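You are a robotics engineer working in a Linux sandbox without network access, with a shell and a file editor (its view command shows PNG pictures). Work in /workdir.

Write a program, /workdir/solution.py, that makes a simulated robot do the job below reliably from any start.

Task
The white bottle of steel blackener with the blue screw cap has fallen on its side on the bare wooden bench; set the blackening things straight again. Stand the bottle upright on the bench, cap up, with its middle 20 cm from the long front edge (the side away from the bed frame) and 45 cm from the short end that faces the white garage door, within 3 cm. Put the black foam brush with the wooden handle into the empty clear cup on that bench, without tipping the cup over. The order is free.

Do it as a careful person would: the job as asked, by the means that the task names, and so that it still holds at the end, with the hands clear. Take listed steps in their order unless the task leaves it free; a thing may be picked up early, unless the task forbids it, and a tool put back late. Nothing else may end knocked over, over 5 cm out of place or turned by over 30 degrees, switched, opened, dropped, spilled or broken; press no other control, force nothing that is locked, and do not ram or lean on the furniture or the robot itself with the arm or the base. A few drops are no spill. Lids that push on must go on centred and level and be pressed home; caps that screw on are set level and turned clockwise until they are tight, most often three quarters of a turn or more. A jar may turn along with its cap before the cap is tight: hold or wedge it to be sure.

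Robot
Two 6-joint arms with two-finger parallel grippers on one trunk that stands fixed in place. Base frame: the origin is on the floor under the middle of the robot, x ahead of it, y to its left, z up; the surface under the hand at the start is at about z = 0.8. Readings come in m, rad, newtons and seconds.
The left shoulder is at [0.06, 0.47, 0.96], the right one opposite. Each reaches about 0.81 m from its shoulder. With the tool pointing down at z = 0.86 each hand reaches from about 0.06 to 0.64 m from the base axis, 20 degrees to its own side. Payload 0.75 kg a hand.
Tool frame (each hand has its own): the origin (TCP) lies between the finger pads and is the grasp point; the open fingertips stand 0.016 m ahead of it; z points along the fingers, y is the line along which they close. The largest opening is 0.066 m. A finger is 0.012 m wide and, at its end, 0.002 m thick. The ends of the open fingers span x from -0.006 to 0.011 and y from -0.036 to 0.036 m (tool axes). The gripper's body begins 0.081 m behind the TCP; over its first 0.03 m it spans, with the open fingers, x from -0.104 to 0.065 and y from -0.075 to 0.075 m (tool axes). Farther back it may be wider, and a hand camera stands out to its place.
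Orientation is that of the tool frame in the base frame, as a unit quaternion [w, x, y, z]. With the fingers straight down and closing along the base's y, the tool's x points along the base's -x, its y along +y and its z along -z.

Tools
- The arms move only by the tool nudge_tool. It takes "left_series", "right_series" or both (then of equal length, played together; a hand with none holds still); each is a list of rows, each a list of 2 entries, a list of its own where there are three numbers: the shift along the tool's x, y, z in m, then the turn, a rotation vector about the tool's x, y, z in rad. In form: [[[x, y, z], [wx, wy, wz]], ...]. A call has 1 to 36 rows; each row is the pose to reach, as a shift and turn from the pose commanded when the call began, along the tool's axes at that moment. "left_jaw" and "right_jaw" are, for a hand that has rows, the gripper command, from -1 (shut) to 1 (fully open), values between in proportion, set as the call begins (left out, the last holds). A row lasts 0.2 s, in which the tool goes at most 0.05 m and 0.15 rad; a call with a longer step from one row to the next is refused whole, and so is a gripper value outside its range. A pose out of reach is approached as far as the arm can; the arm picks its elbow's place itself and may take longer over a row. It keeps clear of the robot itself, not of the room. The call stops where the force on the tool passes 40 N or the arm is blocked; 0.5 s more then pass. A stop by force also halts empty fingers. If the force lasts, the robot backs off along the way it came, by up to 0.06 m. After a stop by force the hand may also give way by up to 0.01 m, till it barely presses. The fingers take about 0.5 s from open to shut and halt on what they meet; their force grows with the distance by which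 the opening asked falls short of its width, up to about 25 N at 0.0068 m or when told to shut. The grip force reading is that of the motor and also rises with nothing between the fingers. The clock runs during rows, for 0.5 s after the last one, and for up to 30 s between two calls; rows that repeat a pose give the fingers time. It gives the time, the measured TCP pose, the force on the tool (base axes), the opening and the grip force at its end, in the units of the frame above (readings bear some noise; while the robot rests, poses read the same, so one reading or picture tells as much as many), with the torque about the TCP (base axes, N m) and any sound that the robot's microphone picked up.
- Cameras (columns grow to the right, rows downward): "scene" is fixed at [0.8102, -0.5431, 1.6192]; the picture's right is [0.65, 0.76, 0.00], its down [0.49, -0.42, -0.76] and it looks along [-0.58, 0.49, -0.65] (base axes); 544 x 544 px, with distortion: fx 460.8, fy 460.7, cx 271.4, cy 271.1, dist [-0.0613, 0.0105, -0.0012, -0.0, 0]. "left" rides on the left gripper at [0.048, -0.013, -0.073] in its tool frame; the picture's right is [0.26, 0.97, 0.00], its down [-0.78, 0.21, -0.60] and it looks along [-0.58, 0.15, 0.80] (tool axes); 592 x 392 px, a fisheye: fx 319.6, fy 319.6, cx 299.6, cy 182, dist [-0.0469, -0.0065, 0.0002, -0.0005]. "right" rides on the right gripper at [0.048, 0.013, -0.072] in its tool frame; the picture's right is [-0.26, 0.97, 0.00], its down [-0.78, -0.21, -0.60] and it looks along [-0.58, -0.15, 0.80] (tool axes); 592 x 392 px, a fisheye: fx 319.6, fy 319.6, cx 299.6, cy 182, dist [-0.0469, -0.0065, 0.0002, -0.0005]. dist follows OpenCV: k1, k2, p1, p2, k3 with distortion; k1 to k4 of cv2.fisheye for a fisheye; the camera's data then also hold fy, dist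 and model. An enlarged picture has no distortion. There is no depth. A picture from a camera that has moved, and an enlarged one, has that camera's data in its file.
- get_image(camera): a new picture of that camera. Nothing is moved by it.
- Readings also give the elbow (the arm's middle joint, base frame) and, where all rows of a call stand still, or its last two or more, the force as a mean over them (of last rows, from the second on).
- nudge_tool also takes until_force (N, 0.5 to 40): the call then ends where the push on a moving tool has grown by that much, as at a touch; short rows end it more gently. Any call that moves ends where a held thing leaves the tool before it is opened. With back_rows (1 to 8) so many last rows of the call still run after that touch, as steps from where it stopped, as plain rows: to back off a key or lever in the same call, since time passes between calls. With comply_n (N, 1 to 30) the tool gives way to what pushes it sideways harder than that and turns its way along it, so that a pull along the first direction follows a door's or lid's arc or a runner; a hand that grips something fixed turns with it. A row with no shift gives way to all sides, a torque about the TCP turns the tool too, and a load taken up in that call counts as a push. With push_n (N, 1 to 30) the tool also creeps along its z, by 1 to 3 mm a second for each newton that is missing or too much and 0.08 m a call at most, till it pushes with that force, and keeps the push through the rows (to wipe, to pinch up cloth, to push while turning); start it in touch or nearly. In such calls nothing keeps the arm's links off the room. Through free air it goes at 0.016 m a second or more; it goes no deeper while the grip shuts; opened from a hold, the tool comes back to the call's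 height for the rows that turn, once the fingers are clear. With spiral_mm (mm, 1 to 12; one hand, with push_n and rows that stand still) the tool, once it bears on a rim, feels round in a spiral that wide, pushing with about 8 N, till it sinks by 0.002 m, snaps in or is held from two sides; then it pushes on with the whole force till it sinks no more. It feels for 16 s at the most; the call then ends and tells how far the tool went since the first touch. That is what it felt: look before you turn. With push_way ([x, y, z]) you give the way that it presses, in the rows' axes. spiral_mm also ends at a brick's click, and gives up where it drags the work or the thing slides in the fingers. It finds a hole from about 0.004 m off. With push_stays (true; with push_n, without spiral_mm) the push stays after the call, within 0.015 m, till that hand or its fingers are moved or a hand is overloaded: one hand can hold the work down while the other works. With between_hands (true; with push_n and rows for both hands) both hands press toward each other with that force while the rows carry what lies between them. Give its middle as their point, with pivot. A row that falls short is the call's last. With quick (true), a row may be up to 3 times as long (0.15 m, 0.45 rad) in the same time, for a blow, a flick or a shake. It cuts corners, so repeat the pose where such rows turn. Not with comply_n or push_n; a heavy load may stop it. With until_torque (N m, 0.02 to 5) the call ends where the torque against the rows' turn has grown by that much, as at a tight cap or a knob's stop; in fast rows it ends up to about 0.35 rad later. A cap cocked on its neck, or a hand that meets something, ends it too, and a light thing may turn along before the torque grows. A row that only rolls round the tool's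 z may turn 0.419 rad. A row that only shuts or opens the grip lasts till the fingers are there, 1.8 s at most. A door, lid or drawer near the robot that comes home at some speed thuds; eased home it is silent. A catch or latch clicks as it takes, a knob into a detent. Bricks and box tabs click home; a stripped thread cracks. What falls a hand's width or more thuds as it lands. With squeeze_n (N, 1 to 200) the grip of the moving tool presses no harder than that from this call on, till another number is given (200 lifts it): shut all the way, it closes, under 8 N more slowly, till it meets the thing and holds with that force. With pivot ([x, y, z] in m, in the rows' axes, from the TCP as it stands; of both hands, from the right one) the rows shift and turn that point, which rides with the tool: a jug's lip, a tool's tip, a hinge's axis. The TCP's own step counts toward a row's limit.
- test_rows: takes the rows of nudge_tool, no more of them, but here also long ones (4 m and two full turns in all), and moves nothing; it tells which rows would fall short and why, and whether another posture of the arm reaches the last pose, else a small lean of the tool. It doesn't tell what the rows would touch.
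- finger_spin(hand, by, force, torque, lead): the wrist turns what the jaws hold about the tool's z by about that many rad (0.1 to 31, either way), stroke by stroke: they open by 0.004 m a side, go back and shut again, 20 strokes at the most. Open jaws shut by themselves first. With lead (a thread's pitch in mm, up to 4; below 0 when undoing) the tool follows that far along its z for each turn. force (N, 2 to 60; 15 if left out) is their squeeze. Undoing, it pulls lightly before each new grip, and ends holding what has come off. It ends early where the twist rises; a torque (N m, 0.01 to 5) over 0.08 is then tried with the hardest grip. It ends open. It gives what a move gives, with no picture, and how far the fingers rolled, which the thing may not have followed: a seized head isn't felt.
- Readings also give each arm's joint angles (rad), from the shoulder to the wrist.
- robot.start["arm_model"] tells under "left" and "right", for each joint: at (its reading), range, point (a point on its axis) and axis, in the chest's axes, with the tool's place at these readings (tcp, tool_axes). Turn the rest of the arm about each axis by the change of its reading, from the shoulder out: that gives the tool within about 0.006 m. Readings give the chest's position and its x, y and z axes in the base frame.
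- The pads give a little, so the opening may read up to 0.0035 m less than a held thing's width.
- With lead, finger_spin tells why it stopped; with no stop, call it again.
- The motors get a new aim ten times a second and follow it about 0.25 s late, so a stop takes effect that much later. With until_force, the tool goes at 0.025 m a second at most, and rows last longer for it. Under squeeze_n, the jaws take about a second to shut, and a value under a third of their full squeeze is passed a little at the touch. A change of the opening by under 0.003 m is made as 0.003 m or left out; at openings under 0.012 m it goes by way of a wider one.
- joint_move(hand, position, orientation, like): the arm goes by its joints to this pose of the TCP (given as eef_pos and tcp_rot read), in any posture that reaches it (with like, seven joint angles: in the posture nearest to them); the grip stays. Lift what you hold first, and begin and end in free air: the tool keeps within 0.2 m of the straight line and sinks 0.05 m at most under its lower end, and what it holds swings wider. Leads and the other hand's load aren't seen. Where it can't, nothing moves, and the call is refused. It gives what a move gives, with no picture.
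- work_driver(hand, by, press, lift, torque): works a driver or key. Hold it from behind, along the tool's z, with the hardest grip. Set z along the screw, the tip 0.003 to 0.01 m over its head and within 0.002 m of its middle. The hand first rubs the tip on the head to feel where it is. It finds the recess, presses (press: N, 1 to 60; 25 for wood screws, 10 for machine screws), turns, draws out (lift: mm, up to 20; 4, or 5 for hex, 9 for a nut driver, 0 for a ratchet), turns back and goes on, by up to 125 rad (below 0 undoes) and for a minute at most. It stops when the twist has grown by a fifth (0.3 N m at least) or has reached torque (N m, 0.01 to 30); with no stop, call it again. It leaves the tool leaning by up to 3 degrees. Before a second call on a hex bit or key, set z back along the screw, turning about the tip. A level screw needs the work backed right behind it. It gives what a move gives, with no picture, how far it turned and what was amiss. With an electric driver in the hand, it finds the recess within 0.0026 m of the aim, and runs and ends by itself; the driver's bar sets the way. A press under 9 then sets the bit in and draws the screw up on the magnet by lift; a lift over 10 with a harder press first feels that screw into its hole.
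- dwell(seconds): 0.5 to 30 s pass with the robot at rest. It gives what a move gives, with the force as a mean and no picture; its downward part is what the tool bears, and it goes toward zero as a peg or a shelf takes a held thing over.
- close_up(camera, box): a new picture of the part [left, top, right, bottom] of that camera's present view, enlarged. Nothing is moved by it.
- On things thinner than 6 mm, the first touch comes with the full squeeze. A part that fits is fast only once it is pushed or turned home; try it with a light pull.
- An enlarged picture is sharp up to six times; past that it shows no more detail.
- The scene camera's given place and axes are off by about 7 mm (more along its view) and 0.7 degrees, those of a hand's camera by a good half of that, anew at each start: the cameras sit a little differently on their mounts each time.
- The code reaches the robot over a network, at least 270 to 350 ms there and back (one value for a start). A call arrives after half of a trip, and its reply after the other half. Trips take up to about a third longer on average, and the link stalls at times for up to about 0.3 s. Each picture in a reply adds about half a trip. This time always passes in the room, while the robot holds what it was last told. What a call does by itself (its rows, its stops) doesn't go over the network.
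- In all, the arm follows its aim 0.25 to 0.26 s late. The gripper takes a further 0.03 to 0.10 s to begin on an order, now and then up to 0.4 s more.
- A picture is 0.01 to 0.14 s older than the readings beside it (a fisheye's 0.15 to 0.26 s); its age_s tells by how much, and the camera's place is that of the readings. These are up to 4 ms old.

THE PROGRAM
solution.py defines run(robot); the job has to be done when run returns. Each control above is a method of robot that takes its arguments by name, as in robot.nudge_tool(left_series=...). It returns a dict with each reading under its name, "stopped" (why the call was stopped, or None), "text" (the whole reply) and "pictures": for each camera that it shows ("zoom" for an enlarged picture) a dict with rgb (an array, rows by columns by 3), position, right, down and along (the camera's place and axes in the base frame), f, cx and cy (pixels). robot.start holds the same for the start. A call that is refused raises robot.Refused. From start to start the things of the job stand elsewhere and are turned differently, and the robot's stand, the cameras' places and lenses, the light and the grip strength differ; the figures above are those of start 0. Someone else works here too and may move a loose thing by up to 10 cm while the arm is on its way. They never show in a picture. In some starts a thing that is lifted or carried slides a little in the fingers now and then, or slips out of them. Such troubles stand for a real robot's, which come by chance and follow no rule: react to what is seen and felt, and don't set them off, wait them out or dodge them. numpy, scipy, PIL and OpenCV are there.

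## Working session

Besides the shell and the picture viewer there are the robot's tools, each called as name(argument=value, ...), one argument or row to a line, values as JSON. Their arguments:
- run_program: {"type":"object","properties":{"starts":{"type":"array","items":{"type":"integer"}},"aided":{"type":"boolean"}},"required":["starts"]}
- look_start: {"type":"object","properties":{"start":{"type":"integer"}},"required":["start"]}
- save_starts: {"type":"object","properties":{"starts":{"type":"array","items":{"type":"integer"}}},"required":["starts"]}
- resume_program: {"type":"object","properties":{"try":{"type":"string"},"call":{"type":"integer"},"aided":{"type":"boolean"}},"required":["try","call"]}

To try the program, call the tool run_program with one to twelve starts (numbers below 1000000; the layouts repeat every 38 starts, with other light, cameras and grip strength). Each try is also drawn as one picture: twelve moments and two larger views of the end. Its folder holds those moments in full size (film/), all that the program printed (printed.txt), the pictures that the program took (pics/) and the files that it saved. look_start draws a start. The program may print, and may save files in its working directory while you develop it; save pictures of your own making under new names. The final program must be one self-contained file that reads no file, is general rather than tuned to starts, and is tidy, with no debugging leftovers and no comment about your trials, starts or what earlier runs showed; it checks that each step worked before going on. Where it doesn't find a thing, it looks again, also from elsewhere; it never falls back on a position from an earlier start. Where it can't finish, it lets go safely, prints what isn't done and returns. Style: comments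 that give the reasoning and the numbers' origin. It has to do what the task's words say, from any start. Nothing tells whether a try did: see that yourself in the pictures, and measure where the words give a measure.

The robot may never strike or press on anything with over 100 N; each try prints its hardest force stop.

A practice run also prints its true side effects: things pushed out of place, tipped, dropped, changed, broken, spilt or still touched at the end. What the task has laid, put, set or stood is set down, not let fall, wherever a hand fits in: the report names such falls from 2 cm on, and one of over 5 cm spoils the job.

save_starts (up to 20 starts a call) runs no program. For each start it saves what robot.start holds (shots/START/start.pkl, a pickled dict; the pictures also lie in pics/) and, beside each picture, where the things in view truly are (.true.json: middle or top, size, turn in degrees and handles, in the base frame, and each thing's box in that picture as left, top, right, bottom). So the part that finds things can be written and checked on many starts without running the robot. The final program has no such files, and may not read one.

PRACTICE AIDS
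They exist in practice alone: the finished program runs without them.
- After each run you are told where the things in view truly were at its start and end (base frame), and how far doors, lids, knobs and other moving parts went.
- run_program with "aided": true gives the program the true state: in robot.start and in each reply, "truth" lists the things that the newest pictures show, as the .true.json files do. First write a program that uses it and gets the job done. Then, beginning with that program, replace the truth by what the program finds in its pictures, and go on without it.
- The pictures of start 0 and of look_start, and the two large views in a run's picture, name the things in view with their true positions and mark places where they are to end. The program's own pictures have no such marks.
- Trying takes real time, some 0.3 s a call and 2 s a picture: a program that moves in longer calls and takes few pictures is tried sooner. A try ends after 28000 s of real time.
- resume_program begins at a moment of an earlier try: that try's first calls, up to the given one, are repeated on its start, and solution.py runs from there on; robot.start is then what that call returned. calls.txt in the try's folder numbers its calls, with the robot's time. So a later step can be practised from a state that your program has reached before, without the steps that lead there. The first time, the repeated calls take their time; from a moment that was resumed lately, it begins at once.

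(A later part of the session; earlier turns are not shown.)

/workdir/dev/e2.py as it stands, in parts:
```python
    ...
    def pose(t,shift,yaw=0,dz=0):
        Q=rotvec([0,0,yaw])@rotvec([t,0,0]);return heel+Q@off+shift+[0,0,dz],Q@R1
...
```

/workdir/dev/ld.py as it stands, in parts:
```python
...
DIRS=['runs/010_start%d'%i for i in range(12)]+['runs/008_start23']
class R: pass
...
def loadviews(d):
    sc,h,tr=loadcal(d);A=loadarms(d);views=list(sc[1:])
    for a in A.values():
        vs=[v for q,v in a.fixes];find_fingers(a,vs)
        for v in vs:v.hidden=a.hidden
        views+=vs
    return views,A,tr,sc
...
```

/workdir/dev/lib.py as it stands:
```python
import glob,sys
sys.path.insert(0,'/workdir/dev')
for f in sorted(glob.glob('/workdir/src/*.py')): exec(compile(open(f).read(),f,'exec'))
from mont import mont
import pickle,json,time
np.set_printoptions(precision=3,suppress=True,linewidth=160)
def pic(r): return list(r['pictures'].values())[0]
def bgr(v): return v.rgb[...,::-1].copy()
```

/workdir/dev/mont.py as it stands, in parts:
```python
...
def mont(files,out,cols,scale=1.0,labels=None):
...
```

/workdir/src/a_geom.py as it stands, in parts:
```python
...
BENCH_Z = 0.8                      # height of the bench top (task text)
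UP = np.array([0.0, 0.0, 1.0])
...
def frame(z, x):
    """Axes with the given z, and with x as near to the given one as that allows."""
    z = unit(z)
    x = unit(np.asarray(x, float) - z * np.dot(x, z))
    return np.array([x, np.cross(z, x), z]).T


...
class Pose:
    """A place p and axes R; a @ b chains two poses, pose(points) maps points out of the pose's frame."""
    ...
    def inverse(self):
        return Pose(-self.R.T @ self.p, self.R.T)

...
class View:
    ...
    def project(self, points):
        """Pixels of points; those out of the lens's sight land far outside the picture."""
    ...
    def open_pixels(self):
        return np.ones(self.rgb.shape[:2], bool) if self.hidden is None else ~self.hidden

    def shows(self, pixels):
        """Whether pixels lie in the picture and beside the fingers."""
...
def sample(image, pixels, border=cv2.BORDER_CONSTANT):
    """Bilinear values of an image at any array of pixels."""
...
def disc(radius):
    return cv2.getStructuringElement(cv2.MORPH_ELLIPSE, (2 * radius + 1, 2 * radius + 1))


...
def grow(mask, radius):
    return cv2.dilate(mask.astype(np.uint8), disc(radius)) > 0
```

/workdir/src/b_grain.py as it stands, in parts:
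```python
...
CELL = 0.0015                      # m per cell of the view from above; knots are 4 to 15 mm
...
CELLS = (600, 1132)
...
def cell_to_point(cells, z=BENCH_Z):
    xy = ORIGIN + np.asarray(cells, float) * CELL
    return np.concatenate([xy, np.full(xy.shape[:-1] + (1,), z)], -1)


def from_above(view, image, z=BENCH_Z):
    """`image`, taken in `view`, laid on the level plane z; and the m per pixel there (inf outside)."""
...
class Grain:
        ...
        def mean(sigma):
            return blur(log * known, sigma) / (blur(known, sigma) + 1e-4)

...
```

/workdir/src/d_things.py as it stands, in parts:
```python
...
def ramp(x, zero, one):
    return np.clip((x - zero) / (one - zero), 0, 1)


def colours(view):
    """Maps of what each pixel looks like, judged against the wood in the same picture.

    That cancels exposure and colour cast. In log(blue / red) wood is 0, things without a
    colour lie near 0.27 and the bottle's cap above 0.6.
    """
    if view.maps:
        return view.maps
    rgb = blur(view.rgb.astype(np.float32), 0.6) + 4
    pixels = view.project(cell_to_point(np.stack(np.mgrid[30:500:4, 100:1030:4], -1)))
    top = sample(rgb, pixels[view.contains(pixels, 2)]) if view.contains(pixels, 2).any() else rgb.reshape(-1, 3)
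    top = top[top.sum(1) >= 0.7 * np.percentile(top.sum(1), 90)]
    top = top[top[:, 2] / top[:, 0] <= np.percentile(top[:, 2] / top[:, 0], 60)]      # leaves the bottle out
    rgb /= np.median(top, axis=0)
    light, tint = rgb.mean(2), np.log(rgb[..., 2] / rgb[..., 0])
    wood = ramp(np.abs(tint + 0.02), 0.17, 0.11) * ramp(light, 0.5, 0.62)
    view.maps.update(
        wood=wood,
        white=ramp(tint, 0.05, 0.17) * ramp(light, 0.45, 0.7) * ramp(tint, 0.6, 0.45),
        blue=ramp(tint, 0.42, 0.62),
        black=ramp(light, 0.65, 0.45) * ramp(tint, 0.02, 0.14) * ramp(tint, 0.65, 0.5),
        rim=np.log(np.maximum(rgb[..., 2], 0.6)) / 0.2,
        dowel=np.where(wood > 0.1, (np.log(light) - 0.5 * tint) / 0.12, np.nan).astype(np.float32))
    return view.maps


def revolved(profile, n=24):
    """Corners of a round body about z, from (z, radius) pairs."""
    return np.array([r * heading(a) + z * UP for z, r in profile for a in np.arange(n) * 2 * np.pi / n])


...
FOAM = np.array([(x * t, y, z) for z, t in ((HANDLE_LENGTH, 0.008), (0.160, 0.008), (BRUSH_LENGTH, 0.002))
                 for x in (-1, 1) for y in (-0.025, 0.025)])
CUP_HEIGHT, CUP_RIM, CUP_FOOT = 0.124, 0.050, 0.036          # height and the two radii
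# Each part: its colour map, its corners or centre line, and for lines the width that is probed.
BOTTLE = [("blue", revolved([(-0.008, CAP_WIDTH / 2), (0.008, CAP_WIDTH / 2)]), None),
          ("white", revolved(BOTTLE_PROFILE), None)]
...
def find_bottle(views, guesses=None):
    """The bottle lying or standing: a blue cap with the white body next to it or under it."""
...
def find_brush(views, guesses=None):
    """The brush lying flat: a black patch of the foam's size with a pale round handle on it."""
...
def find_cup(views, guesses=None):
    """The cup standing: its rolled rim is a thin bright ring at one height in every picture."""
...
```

View /workdir/dev/o.png

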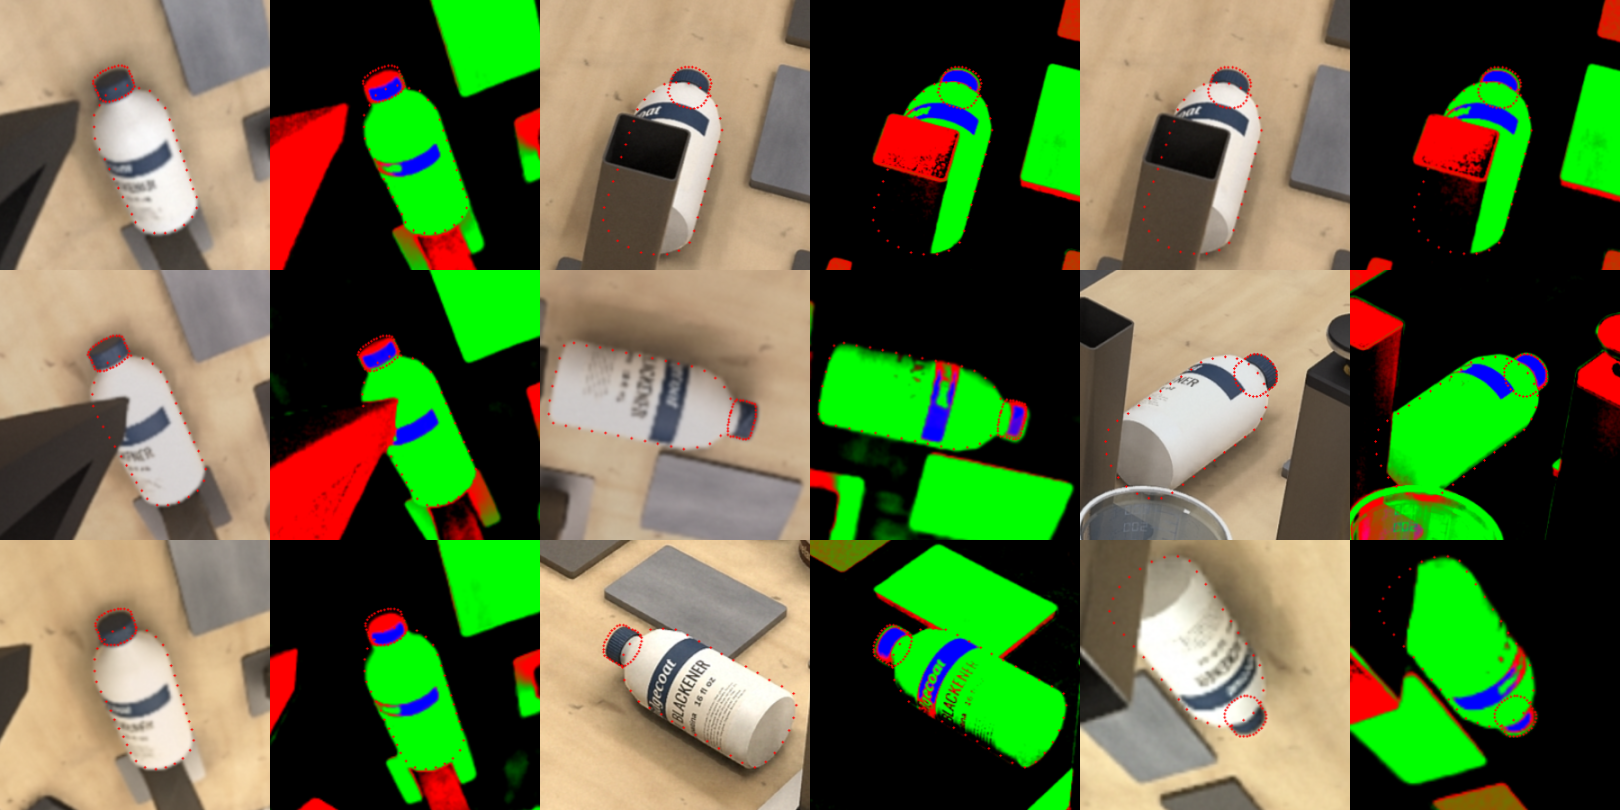

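```bash
cd /workdir && python - <<'E'
s=open('src/d_things.py').read()
s=s.replace('''        white=ramp(tint, 0.05, 0.17) * ramp(light, 0.45, 0.7) * ramp(tint, 0.6, 0.45),
        blue=ramp(tint, 0.42, 0.62),
        black=ramp(light, 0.65, 0.45) * ramp(tint, 0.02, 0.14) * ramp(tint, 0.65, 0.5),
''','''        white=ramp(tint, 0.04, 0.15) * ramp(light, 0.45, 0.95) * ramp(tint, 0.6, 0.45),
        blue=blue,
        cap=0.65 * dark + 0.35 * cv2.dilate(blue, disc(2)) * dark,       # in shade its blue turns grey
        black=dark * ramp(tint, 0.65, 0.5),
''')
s=s.replace('''    view.maps.update(
''','''    dark, blue = ramp(light, 0.72, 0.5) * ramp(tint, 0.02, 0.14), ramp(tint, 0.38, 0.56)
    view.maps.update(
''')
s=s.replace('BOTTLE = [("blue"','BOTTLE = [("cap"')
s+='''

# ------------------------------------------------ the bench and what is in the way

def find_goal(views):
    """Where the bottle is to stand, and a test for being over the bench; None if an edge isn't seen.

    The robot stands at the long front edge, with the garage door to its left.
    """
    wood = seen = 0
    for view in views:
        shown, footprint = from_above(view, view.open_pixels().astype(np.float32))
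        weight = shown * (footprint < 0.008) * (CELL / np.maximum(footprint, CELL))
        wood, seen = wood + weight * from_above(view, colours(view)["wood"])[0], seen + weight
    lead = ((2 * wood - seen) / (seen + 0.05)).astype(np.float32)      # +1 wood, -1 none, 0 unseen

    def rise(profile):
        """Cell and height of the step up that best parts no wood from wood."""
        rough = int(np.argmin(np.cumsum(profile)))
        step = np.convolve(profile, np.r_[np.ones(4), 0, -np.ones(4)] / 8, "same")
        near = np.clip(np.arange(rough - 10, rough + 11), 0, len(step) - 1)
        return near[np.argmax(step[near])], step[near].max()

    def turned(yaw):
        to_map = cv2.getRotationMatrix2D((CELLS[1] / 2, 100), yaw, 1)
        return cv2.warpAffine(lead, to_map, CELLS[::-1], flags=cv2.INTER_LINEAR | cv2.WARP_INVERSE_MAP), to_map

    yaw = max(np.arange(-10, 10.1, 0.25), key=lambda a: rise(turned(a)[0][:300, 300:900].mean(1))[1])
    top, to_map = turned(yaw)
    front, front_step = rise(top[:300, 300:900].mean(1))
    end, end_step = rise(top[front + 15:front + 150, :600:-1].mean(0))
    if min(front_step, end_step) < 0.3:
        return None
    corner, inward = (cell_to_point((to_map @ (CELLS[1] - 1 - end, front + k, 1))[::-1]) for k in (0, 100))
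    edges = Pose(corner, frame(UP, inward - corner))          # x into the bench, y toward the door
    return edges((0.20, -0.45, 0)), edges                     # the task's two measures


VOXEL = 0.01
GRID_ORIGIN, GRID = np.array([-0.1, -0.85, BENCH_Z + 0.01]), (110, 175, 45)
STAND_FRONT, STAND_TOP = 0.19, 0.84                           # the robot's own platform


def voxel_points():
    return GRID_ORIGIN + np.stack(np.mgrid[:GRID[0], :GRID[1], :GRID[2]], -1) * VOXEL


def silhouette(view, bodies):
    """Pixels covered by convex bodies, each given by its corners."""
    mask = np.zeros(view.rgb.shape[:2], np.uint8)
    for corners in bodies:
        pixels = view.project(corners)
        if np.abs(pixels).max() < 3000:
            cv2.fillConvexPoly(mask, cv2.convexHull(np.round(pixels).astype(np.int32)), 1)
    return mask > 0


def carve(views, edges, known):
    """Heights of what stands on the bench, apart from the `known` bodies.

    Space is free where the pictures show bare wood through it. Pixels beside the bench or on a
    known body say nothing, and what is taken has to stand on something.
    """
    points = voxel_points()
    inside = edges.inverse()(points[..., 0, :])
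    cells = (inside[..., 0] > 0.01) & (inside[..., 0] < 0.62) & (inside[..., 1] < -0.01) & (inside[..., 1] > -1.3)
    points = points[cells][:, :32]
    free, taken = np.zeros((2,) + points.shape[:2])
    for view in views:
        pixels = view.project(points)
        ray = points - view.pose.p
        behind = edges.inverse()(view.pose.p + ray * ((BENCH_Z - view.pose.p[2]) / np.minimum(ray[..., 2:], -1e-3)))
        over = (behind[..., 0] > 0.005) & (behind[..., 0] < 0.78) & (behind[..., 1] < -0.005) & (behind[..., 1] > -1.3)
        says = view.shows(pixels) & over & (sample(grow(silhouette(view, known), 3).astype(np.float32), pixels) < 0.5)
        wood = sample(cv2.erode(colours(view)["wood"], disc(1)), pixels)
        free, taken = free + says * wood, taken + says * (1 - wood)
    solid = (taken > 0.5) & (free < 0.25 * taken)
    heights = np.zeros(GRID[:2], int)
    heights[cells] = np.cumprod(solid, axis=1).sum(1)
    return heights
'''
open('src/d_things.py','w').write(s)
E
cat > dev/t_hull.py <<'E'
exec(open('/workdir/dev/ld.py').read())
CUP_BODY=revolved([(0,CUP_FOOT+0.002),(CUP_HEIGHT+0.002,CUP_RIM+0.002)])
for i in sys.argv[1:]:
    d=DIRS[int(i)]
    views,A,tr,sc=loadviews(d);o=[d[-7:]]
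    pb,s1=find_bottle(views);pr,s2=find_brush(views);pc,s3=find_cup(views)
    t=time.time();goal,edges=find_goal(views+sc[:1]);B=pb((0,0,0.079))
    o+=['sure %.2f %.2f %.2f'%(s1,s2,s3),'goal-B',((goal-B)*1e3).round(1)[:2],'yaw %.2f'%np.degrees(np.arctan2(edges.R[1,0],edges.R[0,0])),'t%.1f'%(time.time()-t)]
    t=time.time();H=carve(views+sc[:1],edges,[pb(BOTTLE[0][1]),pb(BOTTLE[1][1]),pr(FOAM),pc(CUP_BODY)]);o+=['t%.1f'%(time.time()-t)]
    print(*o)
    pickle.dump(dict(H=H,goal=goal,edges=(edges.p,edges.R),pb=(pb.p,pb.R),pr=(pr.p,pr.R),pc=(pc.p,pc.R)),open(d+'/hull.pkl','wb'))
    im=cv2.applyColorMap(np.clip(H*8,0,255).astype(np.uint8),cv2.COLORMAP_TURBO);im[H==0]=255
    im=cv2.resize(im,None,fx=3,fy=3,interpolation=0)
    f=lambda p:tuple((((np.array(p)-GRID_ORIGIN)/VOXEL+0.5)*3).round().astype(int)[1::-1].tolist())
    cv2.circle(im,f(pc.p),15,(0,0,0));cv2.line(im,f(pb.p),f(pb((0,0,0.163))),(0,0,0),3);cv2.line(im,f(pr.p),f(pr((0,0,0.175))),(0,0,0),1);cv2.circle(im,f(goal),10,(0,150,0))
    for k in tr.get('steel centre leg',[]):cv2.rectangle(im,f(np.array(k['centre'])-0.025),f(np.array(k['centre'])+0.025),(255,0,255))
    cv2.imwrite(d+'/hull.png',im[80:])
E
export OMP_NUM_THREADS=1; (python dev/t_hull.py 0 1 2 3 4 5 > /tmp/a.txt 2>&1 & python dev/t_hull.py 6 7 8 9 10 11 12 > /tmp/b.txt 2>&1; wait); cat /tmp/a.txt /tmp/b.txt; python -c "
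exec(open('/workdir/dev/ld.py').read())
mont([d+'/hull.png' for d in DIRS[:11]+DIRS[12:]],'dev/o.png',3,1)"
```

```text
_start0 sure 0.70 0.63 0.47 goal-B [-20.9 133.2] yaw 1.00 t0.4 t0.3
_start1 sure 0.90 0.72 0.52 goal-B [-17.7 132.8] yaw 0.00 t0.4 t0.3
_start2 sure 0.84 0.89 0.41 goal-B [-18.9 136.5] yaw 0.00 t0.4 t0.4
_start3 sure 0.68 0.94 0.41 goal-B [-17.9 131.7] yaw 0.00 t0.4 t0.3
_start4 sure 0.81 0.77 0.45 goal-B [-19.8 133. ] yaw 0.50 t0.4 t0.3
_start5 sure 0.65 0.78 0.39 goal-B [-18.2 134.2] yaw -0.25 t0.5 t0.5
_start6 sure 0.77 0.62 0.53 goal-B [-16.5 134.3] yaw -0.50 t0.4 t0.3
_start7 sure 0.68 0.88 0.53 goal-B [-21.2 133.9] yaw 0.75 t0.4 t0.3
_start8 sure 0.75 0.85 0.51 goal-B [-16.6 133. ] yaw -0.25 t0.4 t0.3
_start9 sure 0.73 0.91 0.61 goal-B [-18.1 132.6] yaw 0.00 t0.5 t0.5
start10 sure 0.79 0.81 0.38 goal-B [-21.2 136.7] yaw 1.00 t0.4 t0.3
start11 sure 0.62 0.87 0.37 goal-B [-20.  132.7] yaw 0.50 t0.4 t0.3
start23 sure 0.68 0.47 0.44 goal-B [-20.6 136.9] yaw 0.50 t0.3 t0.4
```

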